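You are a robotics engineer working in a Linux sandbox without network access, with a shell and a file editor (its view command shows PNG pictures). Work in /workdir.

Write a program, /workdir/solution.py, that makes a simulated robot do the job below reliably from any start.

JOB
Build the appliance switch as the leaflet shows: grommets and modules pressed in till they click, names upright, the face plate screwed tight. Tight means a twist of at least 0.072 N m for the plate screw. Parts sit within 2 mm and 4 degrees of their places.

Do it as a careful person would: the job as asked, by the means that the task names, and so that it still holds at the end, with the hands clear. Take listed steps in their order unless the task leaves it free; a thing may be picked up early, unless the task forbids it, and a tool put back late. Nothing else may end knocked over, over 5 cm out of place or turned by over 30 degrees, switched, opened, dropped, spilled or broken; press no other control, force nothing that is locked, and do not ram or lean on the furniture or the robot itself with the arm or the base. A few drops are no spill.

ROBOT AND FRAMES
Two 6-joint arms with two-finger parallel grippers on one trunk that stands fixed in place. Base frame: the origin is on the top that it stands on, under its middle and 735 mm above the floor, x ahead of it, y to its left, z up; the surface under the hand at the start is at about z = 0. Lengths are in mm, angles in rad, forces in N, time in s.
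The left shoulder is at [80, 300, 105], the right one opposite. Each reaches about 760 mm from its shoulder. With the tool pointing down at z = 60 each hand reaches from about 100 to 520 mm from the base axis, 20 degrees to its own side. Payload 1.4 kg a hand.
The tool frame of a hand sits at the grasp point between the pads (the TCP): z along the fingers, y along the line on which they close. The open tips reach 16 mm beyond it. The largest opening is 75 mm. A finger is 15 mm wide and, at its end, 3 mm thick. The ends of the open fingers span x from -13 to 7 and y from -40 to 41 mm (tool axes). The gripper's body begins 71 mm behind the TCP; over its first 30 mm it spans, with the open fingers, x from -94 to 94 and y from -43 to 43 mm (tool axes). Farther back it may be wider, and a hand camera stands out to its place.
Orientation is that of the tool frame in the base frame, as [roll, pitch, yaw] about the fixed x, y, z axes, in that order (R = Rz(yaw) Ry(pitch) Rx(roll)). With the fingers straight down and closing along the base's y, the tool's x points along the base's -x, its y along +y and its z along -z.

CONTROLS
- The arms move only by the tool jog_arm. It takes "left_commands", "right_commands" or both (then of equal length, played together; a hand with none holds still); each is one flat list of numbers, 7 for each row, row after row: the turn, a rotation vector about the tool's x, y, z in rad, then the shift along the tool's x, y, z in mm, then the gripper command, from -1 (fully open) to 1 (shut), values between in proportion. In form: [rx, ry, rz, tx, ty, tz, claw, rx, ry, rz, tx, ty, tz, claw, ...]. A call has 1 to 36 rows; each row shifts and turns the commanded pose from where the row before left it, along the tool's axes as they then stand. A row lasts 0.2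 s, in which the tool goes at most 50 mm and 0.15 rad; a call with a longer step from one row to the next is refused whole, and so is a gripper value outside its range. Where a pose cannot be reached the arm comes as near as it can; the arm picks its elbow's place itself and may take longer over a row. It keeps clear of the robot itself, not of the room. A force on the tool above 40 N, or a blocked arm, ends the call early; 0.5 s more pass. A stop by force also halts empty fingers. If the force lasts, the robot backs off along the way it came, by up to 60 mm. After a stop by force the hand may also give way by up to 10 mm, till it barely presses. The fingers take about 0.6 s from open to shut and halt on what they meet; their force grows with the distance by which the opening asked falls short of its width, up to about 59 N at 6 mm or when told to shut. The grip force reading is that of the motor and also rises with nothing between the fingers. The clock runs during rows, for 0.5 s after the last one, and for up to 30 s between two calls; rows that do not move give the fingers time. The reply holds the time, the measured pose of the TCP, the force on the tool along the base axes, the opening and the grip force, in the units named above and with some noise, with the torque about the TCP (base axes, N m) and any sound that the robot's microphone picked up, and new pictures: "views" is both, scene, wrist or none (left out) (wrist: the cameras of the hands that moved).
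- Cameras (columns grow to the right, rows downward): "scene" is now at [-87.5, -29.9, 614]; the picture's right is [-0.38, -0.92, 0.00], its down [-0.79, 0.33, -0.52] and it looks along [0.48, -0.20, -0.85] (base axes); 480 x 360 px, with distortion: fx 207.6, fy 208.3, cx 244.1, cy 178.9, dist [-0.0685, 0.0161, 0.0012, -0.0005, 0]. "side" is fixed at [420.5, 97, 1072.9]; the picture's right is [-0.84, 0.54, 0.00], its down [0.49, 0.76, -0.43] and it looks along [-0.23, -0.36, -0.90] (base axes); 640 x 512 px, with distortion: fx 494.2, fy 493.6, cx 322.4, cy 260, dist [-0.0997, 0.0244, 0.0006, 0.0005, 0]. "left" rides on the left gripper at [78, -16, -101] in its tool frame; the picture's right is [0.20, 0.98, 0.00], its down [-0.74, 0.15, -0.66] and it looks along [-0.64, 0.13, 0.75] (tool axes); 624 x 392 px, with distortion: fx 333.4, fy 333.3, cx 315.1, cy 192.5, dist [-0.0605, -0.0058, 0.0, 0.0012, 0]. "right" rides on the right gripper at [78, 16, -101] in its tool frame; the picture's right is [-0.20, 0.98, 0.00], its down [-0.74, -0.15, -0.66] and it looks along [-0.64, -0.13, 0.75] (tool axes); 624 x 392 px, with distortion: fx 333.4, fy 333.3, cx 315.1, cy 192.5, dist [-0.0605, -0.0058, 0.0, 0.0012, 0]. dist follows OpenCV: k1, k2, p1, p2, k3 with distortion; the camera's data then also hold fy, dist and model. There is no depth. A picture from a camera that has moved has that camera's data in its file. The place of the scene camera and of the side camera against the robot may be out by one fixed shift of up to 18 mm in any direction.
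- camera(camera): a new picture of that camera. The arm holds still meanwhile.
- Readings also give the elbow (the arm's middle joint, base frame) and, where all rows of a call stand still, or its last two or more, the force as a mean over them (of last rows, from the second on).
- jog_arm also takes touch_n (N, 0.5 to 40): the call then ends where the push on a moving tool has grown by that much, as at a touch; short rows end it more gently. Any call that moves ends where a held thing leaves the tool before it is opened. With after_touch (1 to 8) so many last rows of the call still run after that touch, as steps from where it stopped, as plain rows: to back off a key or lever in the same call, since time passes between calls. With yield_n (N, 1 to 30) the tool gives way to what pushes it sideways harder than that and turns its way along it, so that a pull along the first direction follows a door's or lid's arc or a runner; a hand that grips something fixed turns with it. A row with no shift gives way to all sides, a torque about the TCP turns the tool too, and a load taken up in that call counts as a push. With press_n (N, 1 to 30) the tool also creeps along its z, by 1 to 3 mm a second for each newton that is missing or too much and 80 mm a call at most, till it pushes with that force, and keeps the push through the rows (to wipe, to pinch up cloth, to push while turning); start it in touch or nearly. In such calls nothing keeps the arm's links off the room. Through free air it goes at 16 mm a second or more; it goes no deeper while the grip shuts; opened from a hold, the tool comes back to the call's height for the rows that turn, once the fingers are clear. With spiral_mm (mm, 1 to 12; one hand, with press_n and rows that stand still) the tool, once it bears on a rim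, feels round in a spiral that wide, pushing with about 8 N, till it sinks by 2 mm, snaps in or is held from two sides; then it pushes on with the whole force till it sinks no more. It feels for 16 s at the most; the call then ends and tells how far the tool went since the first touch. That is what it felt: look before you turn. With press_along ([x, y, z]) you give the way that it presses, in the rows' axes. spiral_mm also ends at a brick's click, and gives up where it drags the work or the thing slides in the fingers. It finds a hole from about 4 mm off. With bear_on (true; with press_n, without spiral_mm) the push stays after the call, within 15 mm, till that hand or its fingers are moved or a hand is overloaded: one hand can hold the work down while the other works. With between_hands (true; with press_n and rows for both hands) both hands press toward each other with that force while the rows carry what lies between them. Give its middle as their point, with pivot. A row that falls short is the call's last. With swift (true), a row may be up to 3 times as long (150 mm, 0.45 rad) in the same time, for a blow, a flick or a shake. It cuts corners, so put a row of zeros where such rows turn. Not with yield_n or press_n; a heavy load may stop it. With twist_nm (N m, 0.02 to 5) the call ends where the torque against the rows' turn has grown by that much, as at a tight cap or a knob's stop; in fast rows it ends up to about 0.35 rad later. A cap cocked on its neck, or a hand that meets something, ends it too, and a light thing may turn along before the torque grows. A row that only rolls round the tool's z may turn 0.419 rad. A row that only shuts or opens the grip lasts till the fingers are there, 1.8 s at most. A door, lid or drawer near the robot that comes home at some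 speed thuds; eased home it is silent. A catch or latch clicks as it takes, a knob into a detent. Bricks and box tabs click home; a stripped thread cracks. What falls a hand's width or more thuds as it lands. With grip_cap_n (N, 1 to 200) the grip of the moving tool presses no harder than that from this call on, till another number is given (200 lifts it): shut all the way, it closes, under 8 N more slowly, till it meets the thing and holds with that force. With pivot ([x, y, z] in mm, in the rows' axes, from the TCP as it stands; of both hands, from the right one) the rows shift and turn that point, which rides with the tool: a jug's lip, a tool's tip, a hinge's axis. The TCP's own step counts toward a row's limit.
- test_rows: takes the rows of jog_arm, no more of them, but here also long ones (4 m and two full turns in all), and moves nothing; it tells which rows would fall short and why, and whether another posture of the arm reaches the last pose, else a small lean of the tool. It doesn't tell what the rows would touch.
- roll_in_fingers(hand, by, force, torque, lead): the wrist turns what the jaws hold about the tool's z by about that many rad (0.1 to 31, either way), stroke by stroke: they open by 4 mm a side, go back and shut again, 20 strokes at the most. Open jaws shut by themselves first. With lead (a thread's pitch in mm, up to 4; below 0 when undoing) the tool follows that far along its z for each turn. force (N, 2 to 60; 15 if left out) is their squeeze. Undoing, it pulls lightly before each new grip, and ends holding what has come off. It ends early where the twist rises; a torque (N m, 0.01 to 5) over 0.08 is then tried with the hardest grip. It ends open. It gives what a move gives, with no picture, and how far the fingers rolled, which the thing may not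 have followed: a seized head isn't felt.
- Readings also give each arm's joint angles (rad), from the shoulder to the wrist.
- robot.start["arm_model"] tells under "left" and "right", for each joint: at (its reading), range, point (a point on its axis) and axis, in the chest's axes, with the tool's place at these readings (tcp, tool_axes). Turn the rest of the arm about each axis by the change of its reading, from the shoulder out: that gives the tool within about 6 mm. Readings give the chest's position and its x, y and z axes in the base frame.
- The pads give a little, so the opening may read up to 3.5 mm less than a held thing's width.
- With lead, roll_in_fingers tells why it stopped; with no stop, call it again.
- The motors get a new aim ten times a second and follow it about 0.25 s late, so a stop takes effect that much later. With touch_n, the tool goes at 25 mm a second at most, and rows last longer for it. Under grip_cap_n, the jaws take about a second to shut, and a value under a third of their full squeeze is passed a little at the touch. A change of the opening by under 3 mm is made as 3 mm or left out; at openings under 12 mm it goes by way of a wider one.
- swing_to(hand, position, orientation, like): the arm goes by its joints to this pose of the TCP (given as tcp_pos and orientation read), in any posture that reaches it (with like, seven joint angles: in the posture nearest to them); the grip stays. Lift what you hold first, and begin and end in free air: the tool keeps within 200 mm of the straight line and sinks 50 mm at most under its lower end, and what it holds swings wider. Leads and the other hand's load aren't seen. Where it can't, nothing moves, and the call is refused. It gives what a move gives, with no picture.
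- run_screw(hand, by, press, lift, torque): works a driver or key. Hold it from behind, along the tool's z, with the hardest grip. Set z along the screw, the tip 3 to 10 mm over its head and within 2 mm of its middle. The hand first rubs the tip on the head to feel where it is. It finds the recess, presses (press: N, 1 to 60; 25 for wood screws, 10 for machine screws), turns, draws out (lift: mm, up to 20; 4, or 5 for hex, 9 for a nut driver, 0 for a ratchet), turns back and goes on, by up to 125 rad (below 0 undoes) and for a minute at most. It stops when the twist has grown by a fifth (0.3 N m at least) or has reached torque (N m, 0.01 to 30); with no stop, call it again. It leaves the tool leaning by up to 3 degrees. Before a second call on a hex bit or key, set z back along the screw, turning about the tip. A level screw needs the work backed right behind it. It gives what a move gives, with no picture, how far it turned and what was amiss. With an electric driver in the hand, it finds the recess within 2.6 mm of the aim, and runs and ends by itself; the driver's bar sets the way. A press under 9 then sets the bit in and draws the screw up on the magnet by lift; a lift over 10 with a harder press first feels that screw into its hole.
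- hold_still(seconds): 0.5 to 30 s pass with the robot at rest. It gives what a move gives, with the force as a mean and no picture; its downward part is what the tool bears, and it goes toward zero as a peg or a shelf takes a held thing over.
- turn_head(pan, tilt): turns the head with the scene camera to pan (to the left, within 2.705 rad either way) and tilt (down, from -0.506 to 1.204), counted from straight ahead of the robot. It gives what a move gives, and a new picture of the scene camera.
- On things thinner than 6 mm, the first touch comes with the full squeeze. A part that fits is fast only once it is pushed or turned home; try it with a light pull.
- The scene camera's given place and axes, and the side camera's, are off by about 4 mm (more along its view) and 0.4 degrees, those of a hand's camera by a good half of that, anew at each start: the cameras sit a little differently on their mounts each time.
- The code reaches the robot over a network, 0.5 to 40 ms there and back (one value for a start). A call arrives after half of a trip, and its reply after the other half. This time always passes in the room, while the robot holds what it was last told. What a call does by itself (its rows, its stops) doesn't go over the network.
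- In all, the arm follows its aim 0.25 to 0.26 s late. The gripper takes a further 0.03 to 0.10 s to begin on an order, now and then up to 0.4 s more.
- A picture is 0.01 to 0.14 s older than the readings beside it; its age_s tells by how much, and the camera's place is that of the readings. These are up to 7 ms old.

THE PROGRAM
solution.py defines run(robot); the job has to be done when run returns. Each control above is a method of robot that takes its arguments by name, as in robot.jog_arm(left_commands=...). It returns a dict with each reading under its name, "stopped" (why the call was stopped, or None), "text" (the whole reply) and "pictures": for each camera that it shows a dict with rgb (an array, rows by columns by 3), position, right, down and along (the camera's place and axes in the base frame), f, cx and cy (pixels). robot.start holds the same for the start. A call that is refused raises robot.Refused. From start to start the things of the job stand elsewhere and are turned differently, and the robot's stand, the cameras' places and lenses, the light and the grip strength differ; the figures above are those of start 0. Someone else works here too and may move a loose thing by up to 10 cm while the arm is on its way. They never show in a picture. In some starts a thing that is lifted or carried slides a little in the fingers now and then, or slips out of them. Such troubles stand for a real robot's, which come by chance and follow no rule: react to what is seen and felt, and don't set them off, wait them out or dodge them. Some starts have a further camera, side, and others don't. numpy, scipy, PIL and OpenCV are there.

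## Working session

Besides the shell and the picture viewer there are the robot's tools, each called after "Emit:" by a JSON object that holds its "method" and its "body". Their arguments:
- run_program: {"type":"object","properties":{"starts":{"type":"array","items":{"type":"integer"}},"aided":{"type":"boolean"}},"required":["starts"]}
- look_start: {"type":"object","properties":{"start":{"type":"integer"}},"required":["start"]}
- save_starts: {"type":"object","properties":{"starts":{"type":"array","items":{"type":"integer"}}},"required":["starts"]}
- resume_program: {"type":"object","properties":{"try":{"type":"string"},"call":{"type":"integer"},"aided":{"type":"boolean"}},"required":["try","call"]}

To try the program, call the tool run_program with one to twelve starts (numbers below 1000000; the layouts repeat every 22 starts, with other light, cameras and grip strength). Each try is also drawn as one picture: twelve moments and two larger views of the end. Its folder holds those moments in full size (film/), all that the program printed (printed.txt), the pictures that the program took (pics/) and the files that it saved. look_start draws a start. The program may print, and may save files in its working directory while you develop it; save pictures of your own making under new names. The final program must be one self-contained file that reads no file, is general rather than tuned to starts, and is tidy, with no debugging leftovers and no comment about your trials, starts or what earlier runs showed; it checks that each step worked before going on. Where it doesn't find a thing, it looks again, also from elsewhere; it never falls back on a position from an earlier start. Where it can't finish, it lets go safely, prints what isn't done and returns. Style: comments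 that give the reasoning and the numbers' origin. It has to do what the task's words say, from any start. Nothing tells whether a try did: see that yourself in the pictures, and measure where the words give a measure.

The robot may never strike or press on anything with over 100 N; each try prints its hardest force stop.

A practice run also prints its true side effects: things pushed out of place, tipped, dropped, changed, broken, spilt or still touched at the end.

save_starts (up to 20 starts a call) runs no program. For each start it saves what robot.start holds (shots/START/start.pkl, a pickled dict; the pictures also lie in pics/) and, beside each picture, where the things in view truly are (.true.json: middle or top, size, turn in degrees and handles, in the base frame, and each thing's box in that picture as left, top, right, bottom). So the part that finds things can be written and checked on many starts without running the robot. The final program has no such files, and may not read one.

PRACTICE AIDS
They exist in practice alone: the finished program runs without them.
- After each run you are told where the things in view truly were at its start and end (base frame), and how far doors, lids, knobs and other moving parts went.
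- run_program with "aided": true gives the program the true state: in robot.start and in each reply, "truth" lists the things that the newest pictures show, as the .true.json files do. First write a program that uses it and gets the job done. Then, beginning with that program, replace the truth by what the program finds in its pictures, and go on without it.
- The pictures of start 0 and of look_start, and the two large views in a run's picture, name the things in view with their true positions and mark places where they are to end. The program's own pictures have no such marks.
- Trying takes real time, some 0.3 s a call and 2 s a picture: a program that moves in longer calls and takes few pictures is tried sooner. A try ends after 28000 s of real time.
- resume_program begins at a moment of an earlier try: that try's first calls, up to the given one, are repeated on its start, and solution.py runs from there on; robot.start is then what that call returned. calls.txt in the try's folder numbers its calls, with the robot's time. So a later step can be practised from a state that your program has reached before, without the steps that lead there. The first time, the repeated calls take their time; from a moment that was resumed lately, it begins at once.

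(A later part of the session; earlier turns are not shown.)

```bash
cd /workdir; cat src/g_build.py
```

```text
# ---------------------------------------------------------------------------------------------
# The job
# ---------------------------------------------------------------------------------------------

SCREW_SLOTS = (20, -20)     # y of the screws in their block
SCREW_FOOT = 11             # the height of their feet there
SCREW_PROUD = 5             # how far a head stands over the plate before it is turned
PITCH = 0.8                 # of an M5 thread
TWIST = 0.08                # N m: the 0.072 asked for, and a margin


class Step:
    """A part and its seat in the box's frame; entry is the height at which it starts to go in.

    Parts are held with the camera looking along their -y, so for a part that is alike either way
    round the seat's yaw says from which side the hand comes.
    """

    def __init__(self, title, kind, seat, entry, name=None):
        self.title, self.kind, self.seat, self.entry, self.name = title, kind, seat, entry, name
        # How deep below the entry it may catch: a screw has to find the plate's hole and the post's.
        self.rims = (0, THICK) if kind is SCREWS else (0,)
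        self.home = None            # where the part was taken from
        self.last = None            # where it left the fingers
        self.astray = None          # the part, if it has been seen to lie amiss since
        self.misses = 0             # how often it has stood on a rim
        self.shift = np.zeros(2)    # by how much its aim is changed for that
        self.error = np.zeros(3)    # by how much pictures misplace it in this grip
        self.presses = 0
        self.turned = 0.0           # rad by which a screw has been turned in

    def stood(self, high, ray):
        """For a part that stands on a rim and shows so high over it. A picture leaves a part's
        distance open, so what is amiss in height is amiss along the line of sight. Besides, the
        next tries go round in a widening spiral."""
        count = self.misses % 12
        self.shift = 0.45 * np.sqrt(count) * heading(2.4 * count)           # the golden angle leaves no gaps
        if self.kind is PLATES:
            self.error = np.clip(self.error[2] + high, 0, 1.8) * ray
        else:                       # a chamfer may have let it in a little, so this is less sure
            self.shift += 0.7 * np.clip(high, -2, 2) * ray[:2]

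    def caught(self, off):
        """For a tilted plate. The window's edge at its high end lies on a module, so the plate
        belongs farther that way, by about its play."""
        self.shift = np.clip(self.shift + 0.7 * np.array([-off[4], off[3]]) / np.linalg.norm(off[3:5]), -2, 2)


def leaflet_steps():
    """The leaflet's steps, up to the screws standing in their holes."""
    # The fingers slope outward on the side away from the camera: that side faces the box's middle.
    steps = [Step(f"{side} grommet", GROMMETS, flat(*hole, FLOOR - FLANGE[0], yaw), FLOOR)
             for side, hole, yaw in zip(("left", "right"), HOLES, (0, np.pi))]
    steps += [Step(f"{side} yoke", YOKES, flat(x, 0, LEDGE, np.pi), RIM - 1)
              for side, x in zip(("top", "bottom"), ROWS)]
    # A row is filled toward the camera, so that no neighbour hides the next window.
    top = LEDGE + THICK
    for x, names in zip(ROWS, np.reshape(list(COLOURS), (2, 4)).tolist()):
        steps += [Step(f"{name} module", MODULES, flat(x, y, top - BEZEL[0]), top, name)
                  for y, name in zip(WINDOWS[::-1], names[::-1])]
    # A seated plate measures a third of a millimetre off the box's middle.
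    steps += [Step("face plate", PLATES, flat(-0.35, -0.25, RIM, np.pi), top - BEZEL[0] + BEZEL[1])]
    return steps + [Step(f"{side} screw", SCREWS, flat(0, y, RIM - 3, np.pi / 2 - 0.2), RIM + THICK)
                    for side, y in zip(("left", "right"), POSTS)]


class Builder:
    def __init__(self, robot):
        self.arm = Arm(robot, "right")
        self.eye = Eye(self.arm)
        self.table = Table(self.eye)
        self.steps = leaflet_steps()
        self.step = None            # the one in hand
        self.held = None            # its part's pose in the tool's frame
        self.doubts = 0             # failures and inspections since it was gripped
        self.slots = list(SCREW_SLOTS)

    def prepare(self):
        self.arm.anchor()
        self.eye.calibrate()
        self.table.survey()

    def persist(self, step, advance, tries=12):
        """Calls advance until it says that the step is done, and gets clear after each failure."""
        self.step, failures = step, 0
        for _ in range(5 * tries):
            try:
                if advance():
                    return
            except (Failed, self.arm.robot.Refused) as trouble:
                print(f"{step.title}: {trouble}")
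                failures += 1
                self.get_clear()
                if failures == tries:
                    break
                self.doubts += 1
        raise Failed(f"{step.title}: given up")

    def fit_part(self, step):
        def advance():
            """Does what is next, going by what the fingers hold and the camera sees."""
            if self.holds() and self.doubts >= 5 and step.kind is not SCREWS:
                self.put_back()                     # the next grip may be a better one
            elif self.holds():
                if self.doubts % 2:                 # after a failure, unless that was of an inspection
                    self.inspect()
                self.insert()
            elif step.last is not None and self.sits():
                return True
            elif step.kind is SCREWS:
                self.pick_screw()
            else:
                self.pick()

        self.arm.heard = ""
        self.persist(step, advance)
        if step.kind is not SCREWS:
            self.table.built = Shape((self.table.built, np.eye(4)), (step.kind.shape, step.seat))
        if step.name:
            self.table.names.remove(step.name)

    def grips(self):
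        """Whether the opening suits the part. The pads give, so it reads up to 3.5 mm too narrow."""
        return self.arm.claw == 1 and -3.6 < self.arm.opening - self.step.kind.width < 1.5

    def holds(self):
        return self.held is not None and self.grips()

    def part(self):
        return self.arm.tool @ self.held

    def rise(self, height=105):
        arm = self.arm
        if arm.tool[2, 3] < height - 5:
            arm.move(arm.leaned(moved(arm.tool, z=12)), pace=10, learn=False)
            arm.move(arm.leaned(at_height(arm.tool, max(height, arm.tool[2, 3]))), learn=False)
        arm.anchor()

    def get_clear(self):
        """After a failure. A part may also slip out on the way up, so that is tried again."""
        arm = self.arm
        for attempt in range(4):
            if self.held is not None and not self.grips():
                self.step.last, self.held = self.part(), None
            try:
                if attempt > 1:                     # by the shoulder alone, which is always in range
                    arm.sink(-30)
                return self.rise()
            except (Failed, arm.robot.Refused) as trouble:
                print(f"On the way up: {trouble}")
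        raise Failed("the hand does not come clear")

    def let_go(self, room):
        self.step.last, self.held = self.part(), None
        self.arm.grip(self.step.kind.width + 2 * room)
        self.rise(110)

    def put_back(self):
        """Sets the held part down where it was taken from."""
        arm, step = self.arm, self.step
        down = arm.leaned(step.home @ inverse(self.held))
        arm.travel(moved(down, z=25))
        arm.move(moved(down, z=3), pace=10)
        arm.sink(arm.tool[2, 3] - down[2, 3] + 1.5)
        self.let_go(5)
        step.last = None

    # ----- taking parts -----

    def grasps(self, thing):
        """All ways to take a thing, the plainest first: (cost, its pose, the tool's in that, opening).

        The thing's frame is turned so that the camera looks along its y.
        """
        arm, kind = self.arm, thing.kind
        bearing = np.arctan2(*(thing.pose[:2, 3] - arm.axis)[::-1])
        # Only on the rack can the fingertips reach below a part.
        tips = kind.tips if abs(thing.pose[2, 3] - RAILS) < 9 else max(kind.tips, 2.5)
        sides = (-1, 1) if kind is MODULES else (-1,)
        leans = (-0.4, -0.25, -0.1, 0, 0.1, 0.2, 0.3, 0.4, 0.5, 0.6)
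        # A lean across the pads tips the part as they shut, which a screw in its hole won't do.
        cants = (0,) if kind is SCREWS else (0, -0.08, 0.08, -0.16, 0.16)
        # Close to the arm's foot the hand stays to one side, and one finger draws the part over.
        asides = (0, -7, 7, -13, 13) if kind in SMALL and arm.reach(thing.pose) < 170 else (0,)
        options = []
        for k, side, lean, cant, aside, room in itertools.product(
                range(kind.turns), sides, leans, cants, asides, (7, 4.5)):
            T = thing.pose @ flat(yaw=2 * np.pi * k / kind.turns)
            hold = hand_at(aside, 0, tips, side * np.pi / 2, lean) @ pose(rotation=turn([cant, 0, 0]))
            cost = (abs(wrap(yaw_of(T) + side * np.pi / 2 - bearing)) + 3 * (side > 0) + 0.4 * (7 - room)
                    + 4 * abs(lean - 0.3 * (kind is SCREWS)) + 15 * abs(cant) + 0.2 * abs(aside))
            options.append((cost, T, hold @ pose((0, 0, -TIPS)), min(75, kind.width + 2 * (room + abs(aside)))))
        return sorted(options, key=lambda option: option[0])

    def plan_grasp(self, thing):
        """The plainest grasp that is in reach and clear of everything else: (hold, opening)."""
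        arm, blocks = self.arm, self.table.work().blocks + self.table.obstacles(but=thing)
        best, plan = -np.inf, None
        for cost, T, hold, opening in self.grasps(thing):
            if -cost < best:
                break
            if arm.joints_for(T @ hold, margin=0.035) is None:
                continue
            try:
                way = arm.way_out(T @ hold, 105)
                way += [pose((a[:3, 3] + b[:3, 3]) / 2, b[:3, :3]) for a, b in zip(way, way[1:])]
                # A move ends up to 3 mm off, so each millimetre less than that weighs heavily.
                merit = min(clearance(np.vstack([arm.outline(tool, opening) for tool in way]), blocks) - 3.5, 0) - cost
                if merit > best and arm.keeps_off_itself(T @ hold):
                    best, plan = merit, (T, hold, opening)
            except Failed:
                continue
        if plan is None:
            raise Failed(f"the {thing.kind.name} is out of reach")
        thing.pose = plan[0]
        self.arm.ask(plan[2])
        return plan[1]

    def shut_on(self, T):
        """Grips the part at T, and works out how it lies then: flat pads square it and centre it."""
        arm, kind, before = self.arm, self.step.kind, self.arm.opening
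        arm.grip(0)
        if not self.grips():
            opening = arm.opening
            arm.grip(before)
            raise Failed(f"the fingers shut to {opening} mm, which is no {kind.name}")
        held = inverse(arm.tool) @ T
        pinch = apply(held, (0, 0, kind.tips + 4)) * [1, 0, 1]
        held[:3, :3] = turn(np.cross(held[:3, 0], [0, np.sign(held[1, 0]), 0])) @ held[:3, :3]
        self.held = pose(pinch, held[:3, :3]) @ pose((0, 0, -kind.tips - 4))
        self.doubts, self.step.error = 0, np.zeros(3)
        if self.step.home is None:
            self.step.home = self.part()

    def pick(self):
        """Comes down in stages and looks again at each, since the part may be moved meanwhile."""
        arm, table, step, kind = self.arm, self.table, self.step, self.step.kind
        thing = step.astray or table.find(kind, step.name)
        hold = self.plan_grasp(thing)
        arm.travel(moved(thing.pose @ hold, z=45))
        view = self.eye.look()
        table.confirm(thing, view, 30 if kind in FLAT else 15)
        if kind in SMALL:
            table.scan(view, SMALL)
        hold = self.plan_grasp(thing)
        over = arm.leaned(moved(thing.pose @ hold, z=kind.size[2] - kind.tips + 8))
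        if np.linalg.norm(gap(over, arm.tool)[3:]) > 0.5:
            arm.travel(over)
        else:
            arm.move(over)
        table.confirm(thing, self.eye.look(), 6)
        if step.name and not step.astray and table.choose(kind, step.name) is not thing:
            raise Failed("from close by, the module has another colour")
        grasp = arm.leaned(thing.pose @ hold)
        arm.move(at_height(grasp, (grasp[2, 3] + over[2, 3]) / 2), moved(grasp, z=1), pace=15)
        # A grip that is too deep would stand on the yoke before the module has clicked.
        for _ in range(3):
            arm.level((thing.pose @ hold)[2, 3])
            table.confirm(thing, self.eye.look(), 3)
            if abs(gap(thing.pose @ hold, arm.tool)[2]) < 1.2:
                break
        self.shut_on(thing.pose)
        table.forget(thing)
        step.last = step.astray = None
        if not self.nearly_home():
            arm.move(arm.leaned(moved(arm.tool, z=30)), pace=20, learn=False)
            arm.anchor()
            self.find_held(self.eye.look())

    def pick_screw(self):
        """Takes the next screw by its head. The block's edges show where it stands."""
        arm, table = self.arm, self.table
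        if not self.slots:
            raise Failed("no screw is left in the block")
        block = table.find(BLOCKS)
        block.pose = flat(*block.pose[:3, 3], wrap(yaw_of(block.pose) - yaw_of(table.layout), np.pi)
                          + yaw_of(table.layout))
        screw = Thing(SCREWS, block.pose @ pose((0, self.slots[0], SCREW_FOOT)))
        hold = self.plan_grasp(screw)
        slot = inverse(block.pose) @ screw.pose
        arm.travel(moved(screw.pose @ hold, z=40))
        table.confirm(block, self.eye.look(), 15)
        arm.move(arm.leaned(moved(block.pose @ slot @ hold, z=12)))
        # The finger that comes first tips the screw, and the pads keep it so: the hand is centred.
        for round_ in range(3):
            table.confirm(block, self.eye.look(), 6)
            before = arm.aim
            arm.settle(block.pose @ slot @ hold, (0, 0, TIPS), 0.5, 9, round_ == 0)
            if arm.aim is before:
                break
        arm.level((block.pose @ slot @ hold)[2, 3], 0.6)
        table.confirm(block, self.eye.look(), 3)
        self.shut_on(block.pose @ slot)
        self.slots.pop(0)
        self.step.last = None
        arm.move(arm.leaned(moved(arm.tool, z=12)), pace=6, learn=False)
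        arm.move(arm.leaned(moved(arm.tool, z=28)), pace=15, learn=False)
        arm.anchor()
        self.find_held(self.eye.look())

    def fit_held(self, view, slide, spread):
        """Fits the part in the fingers. Gives the match and the part's pose in the tool's frame."""
        kind = self.step.kind
        if not self.holds():
            raise Failed(f"the {kind.name} has left the fingers")
        pinch = pose((0, 0, kind.tips + 4))         # it can only swing about the pads
        fit = Fit(view, Shape((kind.shape, inverse(pinch))), self.part() @ pinch @ from_step(np.array(slide, float)),
                  spread, front=self.table.work())
        return fit.match, inverse(self.arm.tool) @ fit.pose @ inverse(pinch)

    def find_held(self, view):
        """Finds the part in the fingers, where it may have slid or swung. This takes a plain
        background: over the box there are too many edges to mistake for its own."""
        screw = self.step.kind is SCREWS
        # The pads leave a part no play across them, but a screw's head is too low to be squared.
        crooked = (0, -0.1, 0.1, -0.2, 0.2) if screw else (0,)
        spread = [0.5, 1, 1.5, 0.03, 0.06 if screw else 0.015, 0.015]
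        match, held = 0, None
        for slides in ([(0, 0, 0, 0, b, 0) for b in crooked],
                       itertools.product([0], (0, -3, 3), (0, -3, -6), (0, -0.15, 0.15, -0.3, 0.3), crooked[:3], [0])):
            best = max((self.fit_held(view, slide, spread) for slide in slides), key=lambda fit: fit[0])
            if best[0] > match + 0.08:
                match, held = best
            if match > 0.78:
                break
        if match < 0.66:
            raise Failed(f"the {self.step.kind.name} does not show in the fingers as it was taken")
        self.held = held

    def inspect(self):
        """Looks at the held part afresh, over the place that it came from."""
        self.arm.travel(moved(self.step.home @ inverse(self.held), z=45 + 5 * (self.doubts % 3)))
        self.find_held(self.eye.look())
        self.doubts += 1

    # ----- putting them in -----

    def see_box(self, view, part):
        """The box's pose as this view has it. Close up that beats the calibration by a millimetre."""
        eye, built, front = self.eye, self.table.built, Shape((self.step.kind.shape, part))

        def best(guesses, spread, reaches):
            return max((Fit(view, built, T, [spread] * 3 + [spread / 250] * 3, reaches, front) for T in guesses),
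                       key=lambda fit: fit.match)

        fit = best([eye.box], 1.5, (6, 4, 3, 2))
        if fit.match < 0.78:                        # it may have been pushed, by the hand or by someone
            other = best([eye.box] + box_places(view, built, eye.box), 3, (10, 8, 6, 4, 3, 2))
            fit = other if other.match > fit.match + 0.05 else fit
        if fit.match < 0.55 or apart(fit.pose, eye.box) > 10:
            self.rise(120)
            eye.find_box_again(built)
            raise Failed("the box was not where it had been")
        if apart(fit.pose, eye.box) > 3:
            eye.box = flat(*fit.pose[:2, 3], 0, yaw_of(fit.pose))
        if self.step.kind is not SCREWS:
            return fit.pose
        # A screw has to pass the plate, which has some play on the box.
        modules = Shape(*[(MODULE, fit.pose @ step.seat) for step in self.steps if step.name])
        plate = Fit(view, PLATE, fit.pose @ pose((0, 0, RIM)), [1, 1, 0.2, 1e-3, 1e-3, 0.01], (3, 2), modules)
        return plate.pose @ pose((0, 0, -RIM))

    def see_entry(self, touching=False):
        """Looks at the held part and the box. Gives the pose at which the part starts to go in."""
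        view, kind = self.eye.look(), self.step.kind
        # A long part may be swung by what it touches; a small one stays, and hardly shows then.
        if kind in FLAT or not touching:
            match, held = self.fit_held(view, np.zeros(6), [0.15, 0.3, 0.8, 0.03 if touching else 0.01, 0.005, 0.005])
            if match > 0.72:
                self.held = held
            elif match < 0.45 and kind is not SCREWS:       # brass does not always show against brass
                raise Failed(f"the {kind.name} has shifted in the fingers")
        return moved(self.see_box(view, self.part()) @ at_height(self.step.seat, self.step.entry), *self.step.error)

    def ray(self):
        """The line of sight to the held part, scaled to a height of 1."""
        ray = self.part()[:3, 3] - (self.arm.tool @ self.eye.mount)[:3, 3]
        return ray / ray[2]

    def carry_over(self, T):
        """Brings the held part over a pose in the box's frame, to 14 mm above its entry."""
        over = at_height(self.eye.box @ T, self.step.entry + 14) @ inverse(self.held)
        self.arm.travel(over, 85 + max(self.step.kind.tips, 8) + TIPS)

    def feel_plate(self):
        """So little shows of a held screw that its distance is out by up to 3 mm. Setting its foot
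        on the plate, beside the hole, settles that."""
        step = self.step
        self.carry_over(moved(step.seat, y=-0.15 * step.seat[1, 3]))
        step.error = np.zeros(3)
        entry = self.see_entry()
        self.arm.sink(self.part()[2, 3] - entry[2, 3] + 5, self.held[:3, 3])
        step.error = gap(self.part(), self.see_entry(touching=True))[2] * self.ray()
        self.rise()

    def line_up(self):
        """Settles the held part over its entry, looking again until that changes nothing."""
        arm, step = self.arm, self.step
        self.carry_over(step.seat)
        depth = np.mean(step.rims)                  # it sinks on an arc, which has to pass all rims
        for round_ in range(4):
            entry, before = self.see_entry(), arm.aim
            arm.settle(moved(entry, *step.shift, -depth) @ inverse(self.held), self.held[:3, 3],
                       0.35 if step.kind is SCREWS else 0.45, 8 + depth, round_ == 0)
            if arm.aim is before:
                break
        return entry

    def enter(self, entry, depth):
        """Lowers the held part past a rim. The arm gives, so only a picture tells if it did.
        Gives the entry as last seen, or None if the part stands on the rim."""
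        arm, step, foot = self.arm, self.step, self.held[:3, 3]
        arm.sink(self.part()[2, 3] - entry[2, 3] + depth + step.kind.inside + 2.5, foot)
        for rubs in (False, True):
            if rubs:                                # on the hole's wall, perhaps: a light push
                arm.ramp(arm.q + arm.sag + arm.lag_for([0, 0, -7], foot), 4)
            entry = self.see_entry(touching=True)
            off = gap(self.part(), entry)
            tilted = step.kind in FLAT and np.linalg.norm(off[3:5]) > 0.035
            if off[2] + depth < -step.kind.inside and not tilted:
                return entry
        if tilted and step.kind is PLATES:
            step.caught(off)
        else:
            step.stood(off[2] + depth, self.ray())
        step.misses += 1
        if step.misses % 4 == 0:
            raise Failed("it keeps standing on the rim")
        self.rise()

    def press(self, seated, forces):
        """Pushes harder and harder, straight down, until there is a click."""
        arm, foot = self.arm, self.held[:3, 3]
        for force in forces:
            q = arm.joints_for(at_height(seated, arm.tool[2, 3]), arm.q)
            if q is None or (self.step.kind.clicks and "snap" in arm.heard):
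                break
            arm.ramp(q + arm.sag + arm.lag_for([0, 0, -force], foot), 3)
        arm.ramp(arm.q + arm.sag, 3)

    def nearly_home(self):
        """Whether the held part is in its hole and only wants a harder push."""
        step, part = self.step, self.part()
        return step.kind.clicks and apart(part, self.eye.box @ step.seat) < 5 and part[2, 3] < step.entry - 2.5

    def insert(self):
        arm, step, kind = self.arm, self.step, self.step.kind
        if kind is SCREWS and step.misses % 4 == 0:
            self.feel_plate()
        if self.nearly_home():
            entry = self.see_entry(touching=True)
        else:
            entry = self.line_up()
            for depth in step.rims:
                entry = self.enter(entry, depth)
                if entry is None:
                    return
        step.presses += 1
        if kind in (PLATES, SCREWS):
            # The modules guide the plate down the last 4 mm, and the post holds a screw upright.
            arm.ramp(arm.q + arm.sag, 2)
            return self.let_go(1.5 if kind is PLATES else 5.5)
        # From here on the part is not to be pulled: the box would come up with it.
        try:
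            seated = moved(entry, z=step.seat[2, 3] - step.entry) @ inverse(self.held)
            arm.move(seated, pace=8, learn=False)
            self.press(seated, range(11, 36, 4) if kind.clicks else [5])
        finally:
            self.let_go(3)

    def sits(self):
        """Whether the part that has left the fingers is home. If it lies amiss, that is noted."""
        step, kind = self.step, self.step.kind
        seat = self.eye.box @ step.seat
        step.astray = None
        if apart(step.last, seat) > 25:
            return False
        if kind is SCREWS:
            return step.presses > 0                 # it was seen to go in, and is felt when turned
        if kind.clicks and "snap" in self.arm.heard:
            return True
        for yaw in (None, -0.9, 0.9):
            if yaw is not None:
                self.arm.travel(hand_at(*seat[:2, 3], 110, yaw_of(self.eye.box) + yaw))
            view = self.eye.look()
            box = self.see_box(view, seat)
            fits = [Fit(view, kind.shape, moved(box @ step.seat, z=high), [2, 2, 3, 0.04, 0.04, 0.05],
                        front=Shape((self.table.built, box))) for high in (0, 4, 8, 12, 17)]
            fit = max(fits, key=lambda fit: fit.match + 0.05 * (fit is fits[0]))
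            if fit.match < (0.83 if kind in FLAT else SURE - 0.06):     # the box's edges mimic a frame's
                continue
            off = gap(fit.pose, box @ step.seat)
            # 2 mm and 4 degrees are allowed; a picture is good to half of that, and less in height.
            if np.linalg.norm(off[:2]) < 2.2 and off[2] < 2.8 and abs(off[3:]).max() < (0.06 if kind.clicks else 0.03):
                if not kind.clicks:
                    return True
                if step.presses >= 3:
                    print(f"{step.title}: in its place after three hard pushes, but no click was heard")
                    return True
            step.astray = Thing(kind, fit.pose)
        if step.astray and kind is PLATES and tilt_of(step.astray.pose) > 0.04:
            step.caught(gap(step.astray.pose, seat))
        print(f"{step.title}: it is not home yet")
        return False

    # ----- tightening -----

    def tighten(self):
        """Turns a screw in by its head, stroke by stroke, until the twist is reached."""
        arm, step = self.arm, self.step
        arm.ask(22)
        seat = self.eye.box @ step.seat
        bearing = np.arctan2(*(seat[:2, 3] - arm.axis)[::-1])
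        first, last = bearing + 1.35, bearing - 1.45        # as much as goes into one call
        arm.travel(hand_at(*seat[:2, 3], 110, bearing))
        hole = (self.see_box(self.eye.look(), seat) @ at_height(step.seat, step.entry))[:3, 3]

        def over(yaw, height):
            return hand_at(*hole[:2], hole[2] + TIPS + height, yaw)

        # The head is only 4 mm high, so the plate's height is taken by touch.
        arm.move(over(first, 12))
        arm.settle(over(first, 0), (0, 0, TIPS), 0.7, 11)
        arm.level(over(first, 2)[2, 3])
        arm.sink(4)
        arm.ramp(arm.q + arm.sag + arm.lag_for([0, 0, -4]), 3)
        arm.ramp(arm.q + arm.sag, 2)
        touch = arm.tool[2, 3] - TIPS - hole[2]
        if abs(touch) > 4:
            raise Failed("the fingertips do not meet the plate beside the screw")
        hole[2] += touch
        stops = 0
        for _ in range(26):
            proud = SCREW_PROUD - PITCH * step.turned / (2 * np.pi)
            height = 0.7 if stops else max(proud - 2, 0.7)
            if apart(arm.tool, pose(hole)) > 7:
                raise Failed("the hand has been pushed off the screw")
            arm.anchor()
            # The wrist is led into the stroke's direction first, or its friction would count as twist.
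            arm.move(over(first + 0.2, height + 1.5), over(first, height + 1))
            arm.level(over(first, height)[2, 3], 0.5)
            arm.grip(0)
            roll = arm.q[5]
            try:
                if not self.grips():
                    raise Failed(f"the fingers shut to {arm.opening} mm, which is no screw's head")
                # A stop may come from the arm's own friction, so it has to come again, and more
                # often if the thread is not yet used up.
                if stops >= (2 if proud < 1 else 5):
                    # A last stroke in which the pads slip leaves all the twist that they can give.
                    arm.move(over(first - 1.2, height), pace=20, learn=False)
                    return True
                arm.move(over(last, height - 0.3), learn=False, twist_nm=TWIST)
                stops = 0
            except Failed as trouble:
                if "torque" in str(trouble):
                    stops += 1
                elif "left the tool" not in str(trouble):
                    raise
            finally:
                step.turned += abs(arm.q[5] - roll)
                arm.grip(22)
        raise Failed("the twist does not rise")

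    def screw_tight(self):
        """A screw that fails does not keep the other from being tightened."""
        loose = []
        for step in self.steps[-2:]:
            try:
                self.persist(step, self.tighten, 4)
            except Failed:
                loose.append(step.title)
            self.get_clear()
        if loose:
            raise Failed(f"the twist was not reached at the {' and the '.join(loose)}")

    def withdraw(self):
        """Ends with an empty, open hand, over the table and clear of the work."""
        arm = self.arm
        self.get_clear()
        if self.holds():
            self.put_back()
        arm.ask(75)
        arm.travel(hand_at(*(arm.axis + 280 * heading(-1.1)), 140, -1.1), 120)


def run(robot):
    builder = Builder(robot)
    jobs = [("finding the things", builder.prepare)]
    jobs += [(step.title, partial(builder.fit_part, step)) for step in builder.steps]
    jobs += [("tightening", builder.screw_tight)]
    try:
        while jobs:
            jobs[0][1]()
            jobs.pop(0)
        print("The switch is built.")
    except (Failed, robot.Refused) as trouble:
        print(f"Stopped: {trouble}. Not done: {', '.join(title for title, _ in jobs)}.")
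    try:
        builder.withdraw()
    except (Failed, robot.Refused) as trouble:
        print(f"The hand could not be withdrawn: {trouble}")
```

```bash
cd /workdir; cat dev.py dev2.py; cat src/b_arm.py
```

```text
# ---- development wrapper
import pickle,time,traceback,builtins,sys,os
np.set_printoptions(suppress=True,precision=2,linewidth=200)
LOG=[];VIEWS=[];MOVES=[]
class Rec:
    def __init__(s,r): s._r=r; s.start=r.start; s.Refused=r.Refused; s.n=0; s.npic={}
    def __getattr__(s,name):
        f=getattr(s._r,name)
        def call(**kw):
            s.n+=1; rep=f(**kw)
            for k in rep.get('pictures',{}): s.npic[k]=s.npic.get(k,0)+1
            LOG.append((name,{k:v for k,v in kw.items() if 'commands' not in k},{k:v for k,v in rep.items() if k not in('pictures','text')})); return rep
        return call
_look=Eye.look
def look(s,*a,**k):
    v=_look(s,*a,**k); v.n=len(VIEWS)
    VIEWS.append(dict(side=s.arm.side,call=s.arm.robot.n,k=s.arm.robot.npic[s.arm.side],camera=v.camera,tool=s.arm.tool,q=s.arm.q,opening=s.arm.opening,box=s.box)); return v
Eye.look=look
_send=Arm.send
def send(s,aims,**k):
    q0=s.q; a0=s.aim
    try: _send(s,aims,**k)
    finally: MOVES.append((s.robot.n,q0,a0,s.aim,s.q,s.sag.copy(),len(aims)))
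Arm.send=send
def s6(d): return (np.asarray(d)*[1,1,1,1e3,1e3,1e3]).round(1)
T0=time.time()
def note(*a):
    t=next((r['time'] for n,k,r in LOG[::-1] if 'time' in r),0)
    NOTES.write(f'[{len(LOG)} v{len(VIEWS)-1} {t:.0f}s] '+' '.join(f'{x:.2f}' if isinstance(x,float) else str(x) for x in a)+'\n'); NOTES.flush()
_run=run
def run(robot):
    global NOTES
    NOTES=open('notes.txt','w')
    try: _run(Rec(robot))
    except Exception: print(traceback.format_exc()[-1500:]); note(traceback.format_exc())
    finally: pickle.dump(dict(log=LOG,views=VIEWS,moves=MOVES,real=(T0,time.time()),start={k:v for k,v in robot.start.items() if k!='pictures'}),open('log.pkl','wb'))

# ---- tracing
def things(name=''):
    t=next((r['truth'] for n,k,r in LOG[::-1] if r.get('truth')),[]); t=t['things'] if isinstance(t,dict) else t
    return [x for x in t if name in x['name']]
def trace(cls,name,fmt=None):
    f=getattr(cls,name)
    def g(s,*a,**k):
        try: r=f(s,*a,**k)
        except Failed as e:
            if not getattr(e,'told',0): note('  !!',name,str(e)[:150]); e.told=1
            raise
        if fmt:
            m=fmt(s,r,*a,**k)
            if m is not None: note(' ',name,*m)
        return r
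    setattr(cls,name,g)
FITS=[]
_fi=Fit.__init__
def fi(s,view,shape,guess,*a,**k): _fi(s,view,shape,guess,*a,**k); s.guess=guess; FITS.append(s); del FITS[:-8]
Fit.__init__=fi
def fs(f): return (f'{f.match:.2f}/{f.shown:.1f}',s6(gap(f.pose,f.guess)))
def bestfit(n): return fs(max(FITS[-n:],key=lambda f:f.match))
trace(Table,'confirm',lambda s,r,t,v,rad:(t.kind.name,*bestfit(2),t.colours[-1] if t.colours else ''))
trace(Table,'survey',lambda s,r:[f'\n      {t.kind.name} {t.pose[:3,3].round()} {np.degrees(yaw_of(t.pose)):.0f} m{t.match:.2f} '+(f'{min(COLOURS,key=t.unlike)} {min(map(t.unlike,COLOURS)):.2f} n{len(t.colours)}' if t.colours else '') for t in s.things])
trace(Eye,'calibrate',lambda s,r:('off',s.arm.offsets*1e3,'box',s6(to_step(s.box)),'mount',s6(to_step(inverse(MOUNT)@s.mount)),len(s.sightings)))
trace(Eye,'find_box_again',lambda s,r,*a:(s6(to_step(s.box)),))
trace(Builder,'plan_grasp',lambda s,r,t:(t.pose[:3,3].round(),'yaw %.0f'%np.degrees(wrap(yaw_of(t.pose@r)+np.pi)),'z',(r[:3,2]).round(2),'aside %.0f'%apply(r,(0,0,TIPS))[0],'open %.0f'%(37.5*(1-s.arm.claw)),'room %.1f'%clearance(s.arm.outline(t.pose@r,37.5*(1-s.arm.claw)),s.table.obstacles(t))))
trace(Builder,'shut_on',lambda s,r,t:(s.arm.opening,s.arm.reply['right_grip_force'],'held',s.held[:3,3].round(1),'off',(inverse(s.arm.tool)@t)[1,3]))
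_fh=Builder.fit_held; HM=[]
def fit_held(s,view,slide,spread):
    r=_fh(s,view,slide,spread); HM.append(r[0])
    if spread[0]<.2: note('  held',f'{r[0]:.2f}',s6(to_step(inverse(s.held)@r[1])),s.arm.opening)
    return r
Builder.fit_held=fit_held
_sh=Builder.find_held
def find_held(s,view):
    h=s.held; HM.clear()
    try: _sh(s,view)
    except Failed as e: note('  !! find_held',str(e),np.round(sorted(HM)[-3:],2)); e.told=1; raise
    note('  find_held',f'{max(HM):.2f} n{len(HM)}',s6(to_step(inverse(h)@s.held)),s.arm.opening)
Builder.find_held=find_held
_sb=Builder.see_box
def see_box(s,view,part):
    FITS.clear(); VIEWS[-1].update(part=part,step=s.step.title); b=s.eye.box
    try: r=_sb(s,view,part)
    except Failed as e: note('  !! see_box',str(e),[round(float(f.match),2) for f in FITS]); e.told=1; raise
    note('  see_box',[round(float(f.match),2) for f in FITS],s6(gap(r,b))); return r
Builder.see_box=see_box
trace(Builder,'feel_plate',lambda s,r:(s.step.error,))
trace(Builder,'line_up',lambda s,r,*a:(s6(gap(s.part(),r)),'shift',s.step.shift))
trace(Builder,'see_entry',lambda s,r,**k:(s6(gap(s.part(),r)),) if (s.part()-r)[2,3]<3 else None)
trace(Builder,'enter',lambda s,r,e,d:('on the rim',d) if r is None else None)
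trace(Builder,'press',lambda s,r,S,f:(s6(gap(s.arm.tool,S)),s.arm.heard,'F',max(x[2]['right_ft_force'][2] for x in LOG[-4:] if 'right_ft_force' in x[2])))
trace(Builder,'sits',lambda s,r:(r,*(bestfit(5) if FITS and (s.step.kind in FLAT or not r) else ())))
trace(Arm,'send',lambda s,r,*a,**k:('heard',s.reply['heard']) if s.reply.get('heard','snap')!='snap' else ('stroke',s.opening,s.reply['right_grip_force'],'lag %.0f'%((s.aim-s.q-s.sag)[5]*1e3),s.tool[:3,3].round(1)) if 'twist_nm' in k else None)
for n in('pick','insert','pick_screw','tighten','put_back'): trace(Builder,n,lambda s,r,*a:('done',))
_persist=Builder.persist
STATES={}
def persist(s,step,adv,*a,**k):
    title=('tighten ' if adv.__name__!='advance' else '')+step.title
    if RESUME:
        if title==_title: GO[0]=1
        if GO[0]!=1: return
    def strip(t): return (t.kind.name,{k:v for k,v in t.__dict__.items() if k!='kind'})
    STATES[title]=pickle.dumps(dict(call=s.arm.robot.n+RESUME.get('call',0),arm={k:v for k,v in s.arm.__dict__.items() if k in('offsets','sag','claw','aim','ring')},eye={k:v for k,v in s.eye.__dict__.items() if k!='arm'},things=[strip(t) for t in s.table.things],slots=s.slots,layout=s.table.layout))
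    pickle.dump(STATES,open('states.pkl','wb')); note('==',title,'call',s.arm.robot.n+RESUME.get('call',0)); _persist(s,step,adv,*a,**k)
    if RESUME and title==_last: GO[0]=2
Builder.persist=persist
RESUME={}; GO=[0]
if os.path.exists('/workdir/resume.txt'):
    _d,_title,_last=(open('/workdir/resume.txt').read().strip().split('|')+[''])[:3]
    _S=pickle.load(open(f'/workdir/runs/{_d}/states.pkl','rb'))
    RESUME=pickle.loads(_S[_title] if _title in _S else _S['setting the '+_title])
    def prepare(s):
        s.arm.__dict__.update(RESUME['arm']); s.eye.__dict__.update(RESUME['eye']); s.slots=RESUME.get('slots',s.slots); s.table.layout=RESUME.get('layout',s.eye.box)
        K={k.name:k for k in globals().values() if isinstance(k,Kind)}
        for k,d in RESUME['things']: t=Thing(K[k],None); t.__dict__.update(d); s.table.things.append(t)
    Builder.prepare=prepare


# ---------------------------------------------------------------------------------------------
# The arm
# ---------------------------------------------------------------------------------------------

JOINTS = [0, 1, 3, 4, 5, 6]                                 # the third of the seven never moves
STIFFNESS = np.array([80, 80, 80, 10, 10, 10]) * 1e3        # N mm/rad: force read over lag read
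FRICTION = np.array([5, 10, 11, 11, 7, 6]) * 1e-3           # rad by which a moving joint trails
MOST_SAG = 0.014                                            # rad; more than that is no sag but a touch


def eased(rows):
    """Shares of a way, slow at both ends and nowhere faster than in so many even rows."""
    rows = int(np.ceil(rows * np.pi / 2)) + 1
    return (1 - np.cos(np.arange(1, rows + 1) * np.pi / rows)) / 2


class Chain:
    """The arm's kinematics, from robot.start["arm_model"]."""

    def __init__(self, start, side):
        model, chest = start["arm_model"][side], np.array(start["chest position"])
        self.rest = np.array(model["at"])[JOINTS]
        self.limits = np.array(model["range"])[JOINTS]
        self.points = np.array(model["point"])[JOINTS] + chest
        axes = np.array(model["axis"])[JOINTS]
        self.axes = axes / np.linalg.norm(axes, axis=1, keepdims=True)
        self.tool = pose(model["tcp"] + chest,
                         Rotation.from_matrix(np.transpose(model["tool_axes"])).as_matrix())

    def forward(self, q):
        """The tool's pose and its Jacobian."""
        R, t, axes, points = np.eye(3), np.zeros(3), [], []
        for axis, point, angle in zip(self.axes, self.points, q - self.rest):
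            axes.append(R @ axis)
            points.append(R @ point + t)
            R = R @ turn(axis * angle)
            t = points[-1] - R @ point
        T = pose(t, R) @ self.tool
        return T, np.vstack([np.cross(axes, T[:3, 3] - points).T, np.transpose(axes)])

    def solve(self, goal, q):
        """The joint angles near q that give this pose, or None."""
        for _ in range(40):
            T, J = self.forward(q)
            step = np.linalg.lstsq(J, gap(goal, T), rcond=None)[0]
            if abs(step).max() < 1e-5:
                return q
            q = q + step * min(1, 0.3 / abs(step).max())
        return None


class Arm:
    """Moves the hand to true poses in spite of joint offsets, sag and friction.

    A joint comes to rest short of its aim by sag + friction in the way it last went. The sag is
    tracked from move to move and both are added to the aim. Since rows are steps from the last
    commanded pose, that pose is kept here as well.
    """

    def __init__(self, robot, side):
        self.robot, self.side = robot, side
        self.chain = Chain(robot.start, side)
        self.axis = self.chain.points[0, :2]        # where the arm's first joint stands
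        self.offsets = np.zeros(6)                  # true joint angle minus reading
        self.sag = np.zeros(6)
        self.ring = 290                             # how far from its axis the hand swings freely
        self.claw = -1.0
        self.heard = ""
        self.read(robot.start)
        self.aim = self.q.copy()

    def read(self, reply):
        """Takes in a reply. Joint and pose readings are merged, each weighed by its noise."""
        self.reply = reply
        q = np.array(reply[self.side + "_joint angles"])[JOINTS]
        told = pose(reply[self.side + "_tcp_pos"],
                    Rotation.from_euler("xyz", reply[self.side + "_orientation"]).as_matrix())
        T, J = self.chain.forward(q)
        weight = 1 / np.array([0.15] * 3 + [1.5e-3] * 3)
        rows = np.vstack([J * weight[:, None], np.eye(6) / 0.7e-3])
        self.q = q + np.linalg.lstsq(rows, np.r_[gap(told, T) * weight, np.zeros(6)], rcond=None)[0]
        self.opening = reply[self.side + "_opening"]
        self.heard += str(reply.get("heard", ""))

    @property
    def tool(self):
        return self.chain.forward(self.q + self.offsets)[0]

    def joints_for(self, goal, near=None, margin=0.02):
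        """The readings at which the hand truly has this pose, or None if it is out of reach."""
        if near is None:
            # The posture at the start, swung toward the goal and rolled to its yaw.
            bearing = np.arctan2(*(goal[:2, 3] - self.axis)[::-1])
            near = np.r_[bearing, self.chain.rest[1:5], wrap(bearing - yaw_of(goal) + np.pi)]
        q = self.chain.solve(goal, near + self.offsets)
        if q is None:
            return None
        q = q - self.offsets
        low, high = self.chain.limits.T
        return q if ((q > low + margin) & (q < high - margin)).all() else None

    def outline(self, T, opening):
        """Points on the hand at T, and on the wrist's motor: 168 mm behind the TCP that sticks out
        from the roll axis by 100 mm, always away from the arm's foot."""
        hub = apply(T, (-44, 0, -168))
        side = np.r_[heading(np.arctan2(*(hub[:2] - self.axis)[::-1]) + np.pi / 2), 0]
        axes = np.array([np.cross(T[:3, 2], side), side, T[:3, 2]])
        motor = np.array(list(itertools.product(range(0, 106, 15), (-34, -12, 12, 34), (-34, 34))))
        return np.vstack([apply(T, hand_points(opening)), hub + motor @ axes])

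    def leaned(self, goal):
        """The pose with the tips swung outward as far as the wrist's range makes necessary."""
        out = goal[:2, 3] - self.axis
        hinge = np.array([out[1], -out[0], 0]) / np.linalg.norm(out)
        for lean in np.arange(0, 0.9, 0.03):
            T = pose(goal[:3, 3], turn(lean * hinge) @ goal[:3, :3])
            if self.joints_for(T, margin=0.035) is not None:
                return T
        raise Failed("a pose is out of reach")

    def rows(self, aims):
        """The rows through these joint aims, as jog_arm takes them; a still row is exactly zero."""
        poses = [self.chain.forward(aim)[0] for aim in [self.aim, *aims]]
        steps = [to_step(inverse(a) @ b).round(7) for a, b in zip(poses, poses[1:])]
        return {self.side + "_commands": [float(value) for step in steps
                                          for value in (*step[3:], *step[:3], self.claw)]}

    def send(self, aims, **options):
        """Plays a list of joint aims, one to a row."""
        for first in range(0, len(aims), 36):
            some = aims[first:first + 36]
            self.read(self.robot.jog_arm(**self.rows(some), **options))
            if self.reply["stopped"] or any("out of reach" in key for key in self.reply):
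                self.aim = self.q.copy()
                raise Failed(self.reply["stopped"] or "a pose was out of reach")
            self.aim = some[-1]

    def anchor(self):
        """Makes the commanded pose known again, as it shifts a little whenever the hand bears on
        something. swing_to is the one control that sets it outright."""
        self.aim = self.q + self.sag
        T = self.chain.forward(self.aim)[0]
        self.read(self.robot.swing_to(
            hand=self.side, position=T[:3, 3].tolist(),
            orientation=Rotation.from_matrix(T[:3, :3]).as_euler("xyz").tolist(),
            like=self.reply[self.side + "_joint angles"]))

    def path(self, start, goal, pace, q):
        """Joint angles along a straight line, eased at both ends, at most pace mm to a row."""
        step = gap(goal, start)
        rows = max(np.linalg.norm(step[:3]) / pace, np.linalg.norm(step[3:]) / min(0.13, pace / 200))
        path = []
        for share in eased(rows):
            q = self.joints_for(pose(start[:3, 3] + share * step[:3],
                                     turn(share * step[3:]) @ start[:3, :3]), q)
            if q is None:
                raise Failed("a pose on the way is out of reach")
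            path.append(q)
        return path

    def move(self, *goals, pace=40, learn=True, **options):
        """Goes through these poses along straight lines."""
        start, path = self.tool, [self.q]
        for goal in goals:
            path += self.path(start, goal, pace, path[-1])
            start = goal
        self.follow(path, learn, **options)

    def swing(self, start, end):
        """Joint angles straight from one posture to another, eased at both ends."""
        poses = [self.chain.forward(q)[0] for q in np.linspace(start, end, 11)]
        steps = np.array([to_step(inverse(a) @ b) for a, b in zip(poses, poses[1:])])
        rows = 10 * max(np.linalg.norm(steps[:, :3], axis=1).max() / 40,
                        np.linalg.norm(steps[:, 3:], axis=1).max() / 0.13)
        return [start + share * (end - start) for share in eased(rows)]

    def way_out(self, T, height):
        """The poses that lead from T up to a height and in to where the arm can swing freely."""
        way = [T]
        if T[2, 3] < height - 3:
            way.append(self.leaned(at_height(T, height)))
        if self.reach(T) > self.ring + 1:
            way.append(self.leaned(self.drawn_in(way[-1], self.ring)))
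        return way

    def reach(self, T):
        return np.linalg.norm(T[:2, 3] - self.axis)

    def drawn_in(self, T, reach):
        return moved(T, *((T[:2, 3] - self.axis) * min(0, reach / self.reach(T) - 1)))

    def route(self, goal, height=105):
        """The way to a pose over the top of what is on the table, the TCP at this height or more."""
        start, goal, path = self.tool, self.leaned(goal), [self.q]
        out, back = self.way_out(start, height), self.way_out(goal, height)[::-1]
        for a, b in zip(out, out[1:]):
            path += self.path(a, b, 40, path[-1])
        path += self.swing(path[-1], self.joints_for(back[0]))
        for a, b in zip(back, back[1:]):
            path += self.path(a, b, 40, path[-1])
        return path

    def travel(self, goal, height=105):
        self.follow(self.route(goal, height))

    def keeps_off_itself(self, goal):
        """Asks the robot whether it can go there. It only ever minds poses near the arm's foot."""
        if self.reach(goal) > 200:
            return True
        path = self.route(self.drawn_in(goal, self.reach(goal) - 4))
        aims = [path[k] + self.sag for k in np.linspace(0, len(path) - 1, 12).astype(int)]
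        return "fall short" not in self.robot.test_rows(**self.rows(aims))["text"]

    def follow(self, path, learn=True, **options):
        """Plays a path of joint angles. In touch with things, learn is to be off."""
        lag, aims, ways = self.aim - self.q - self.sag, [], np.zeros(6)
        for before, q in zip(path, path[1:]):
            # A joint that turns about first has to be led through its friction; one that hardly
            # moves keeps its lag, as breaking it loose would only scatter it.
            share = np.clip(abs(q - before) / 0.004, 0, 1)
            lag = lag + share * (np.sign(q - before) * FRICTION * 0.8 - lag)
            ways = ways + share * (np.sign(q - before) - ways)
            aims.append(q + self.sag + np.clip(lag, -1.5 * FRICTION, 1.5 * FRICTION))
        self.send(aims, **options)
        if learn:
            self.learn(0.3 * abs(ways) * (self.aim - self.q - self.sag - ways * FRICTION))

    def learn(self, change):
        self.sag = np.clip(self.sag + change, -MOST_SAG, MOST_SAG)

    def shake(self, q, used=True):
        """Brings the joints in use to q by a dying shake, which frees them from their friction."""
        aim = np.where(used, q + self.sag, self.aim)
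        swing = FRICTION * [1, 1, -1, 1, 1, 1] * used       # the elbow against shoulder and wrist
        way = self.swing(self.aim, aim) if abs(aim - self.aim).max() > 0.04 else []
        self.send(way + [aim + swing * size * (-1) ** k for k, size in enumerate(np.linspace(2.8, 0.9, 10))]
                  + [aim])
        self.learn(0.6 * (self.aim - self.q - self.sag) * used)

    def jacobian(self, point):
        """For a point that rides with the tool."""
        T, J = self.chain.forward(self.q + self.offsets)
        J[:3] += np.cross(J[3:].T, T[:3, :3] @ point).T
        return J

    def settle(self, goal, point=(0, 0, 0), within=0.45, above=8.0, afresh=True):
        """Stops above a goal pose, on the arc on which sink() then brings a point of the tool to
        within so many mm of where the goal has it."""
        allowed = np.array([within, within, 2.5, 0.015, 0.015, 0.008])
        target = self.joints_for(goal, self.q)
        if target is None:
            raise Failed("a pose is out of reach")
        target[1] += above / self.jacobian(point)[2, 1]
        if afresh:
            self.shake(target)
        for _ in range(7):
            # What is left of an error once the shoulder has brought the point down, and the height.
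            J = self.jacobian(point)
            J = (J - np.outer(J[:, 1] * [1, 1, 0, 1, 1, 1], J[2]) / J[2, 1]) / allowed[:, None]
            error = J @ (target - self.q)
            if abs(error).max() < 1:
                return
            # Each joint that is shaken comes to rest some 1.5 mrad off: use those that leave least.
            options = []
            for used in map(np.array, itertools.product((False, True), repeat=6)):
                if used.any():
                    change = np.zeros(6)
                    change[used] = np.linalg.lstsq(J[:, used], error, rcond=None)[0]
                    left = np.sum((error - J @ change) ** 2) + np.sum((1.2e-3 * J[:, used]) ** 2)
                    options.append((left + 0.01 * used.sum() + np.sum((change / 0.03) ** 2), change, used))
            _, change, used = min(options, key=lambda option: option[0])
            self.shake(self.q + change, used)

    def sink(self, depth, point=(0, 0, 0)):
        """Lowers the hand by the shoulder alone. The other joints stay stuck, so the line is kept."""
        change = -depth / self.jacobian(point)[2, 1]
        aim = self.aim.copy()
        aim[1] = self.q[1] + self.sag[1] + change + np.sign(change) * FRICTION[1]
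        rows = 2 + int(abs(depth) / 3)
        self.send([self.aim + (aim - self.aim) * (k + 1) / rows for k in range(rows)])

    def level(self, height, within=0.8):
        """Brings the TCP to a height that it is near already, unless something is in the way."""
        sag = self.sag
        for _ in range(5):
            if abs(self.tool[2, 3] - height) < within:
                return
            self.sink(self.tool[2, 3] - height)
            self.learn(np.eye(6)[1] * 0.7 * np.clip(height - self.tool[2, 3], -2, 2) / self.jacobian((0, 0, 0))[2, 1])
        self.sag = sag

    def lag_for(self, force, point=(0, 0, 0)):
        """How far the aims must lie beyond the joints for this force at a point of the tool."""
        return self.jacobian(point)[:3].T @ force / STIFFNESS

    def ramp(self, aim, rows):
        self.send([self.aim + (aim - self.aim) * (k + 1) / rows for k in range(rows)])

    def ask(self, opening):
        """Sets the opening in mm for the rows to come; 0 is the hardest grip."""
        self.claw = float(np.clip(1 - opening / 37.5, -1, 1))

    def grip(self, opening):
        self.ask(opening)
        self.send([self.aim])
```

Emit:
{"method": "resume_program", "body": {"try": "030_start59", "call": 509, "aided": true}}

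```text
start 59: the program ran to its end; ended at 969 s after 112 calls; force stops 0; side effects: none; picture: runs/031_start59/film.png
truly, at the start (base frame, mm): grid yoke middle [111.0, -110.0, 22.0], turned -84.0 degrees; grid yoke middle [188.0, -102.0, 22.0], turned -84.0 degrees; face plate middle [315.0, -89.0, 22.0], turned -84.0 degrees; cable grommet middle [343.0, -452.0, 8.0], turned -102.0 degrees; cable grommet middle [378.0, -515.0, 8.0], turned -57.0 degrees; oven switch module middle [316.0, -501.0, 17.0], turned -84.0 degrees; hob switch module middle [180.0, -590.0, 17.0], turned -105.0 degrees; hood switch module middle [277.0, -665.0, 17.0], turned -88.0 degrees; boiling tap switch module middle [202.0, -362.0, 17.0], turned -94.0 degrees; fridge switch module middle [113.0, -583.0, 17.0], turned -108.0 degrees; freezer switch module middle [177.0, -486.0, 17.0], turned -90.0 degrees; dishwasher switch module middle [290.0, -557.0, 17.0], turned -111.0 degrees; wine cooler switch module middle [284.0, -443.0, 17.0], turned -93.0 degrees; leg socket middle [356.0, 243.0, 28.0], turned -90.0 degrees; levelling foot middle [465.0, 243.0, 21.0], turned -90.0 degrees; socket block middle [310.0, 243.0, 9.0], turned -90.0 degrees
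truly, at the end (base frame, mm): grid yoke middle [323.0, -294.0, 52.0], turned -90.0 degrees; grid yoke middle [387.0, -295.0, 52.0], turned -90.0 degrees; face plate middle [355.0, -295.0, 64.0], turned -90.0 degrees; cable grommet middle [367.0, -267.0, 23.0], turned -163.0 degrees; cable grommet middle [367.0, -323.0, 23.0], turned 34.0 degrees; oven switch module middle [387.0, -254.0, 56.0], turned -91.0 degrees; hob switch module middle [387.0, -281.0, 56.0], turned -91.0 degrees; hood switch module middle [387.0, -308.0, 56.0], turned -90.0 degrees; boiling tap switch module middle [388.0, -335.0, 55.0], turned -90.0 degrees; fridge switch module middle [323.0, -254.0, 56.0], turned -91.0 degrees; freezer switch module middle [323.0, -281.0, 56.0], turned -91.0 degrees; dishwasher switch module middle [323.0, -308.0, 56.0], turned -91.0 degrees; wine cooler switch module middle [323.0, -335.0, 56.0], turned -91.0 degrees; leg socket middle [356.0, 243.0, 28.0], turned -90.0 degrees; levelling foot middle [465.0, 243.0, 21.0], turned -90.0 degrees; socket block middle [310.0, 243.0, 9.0], turned -90.0 degrees
The switch is built.
```

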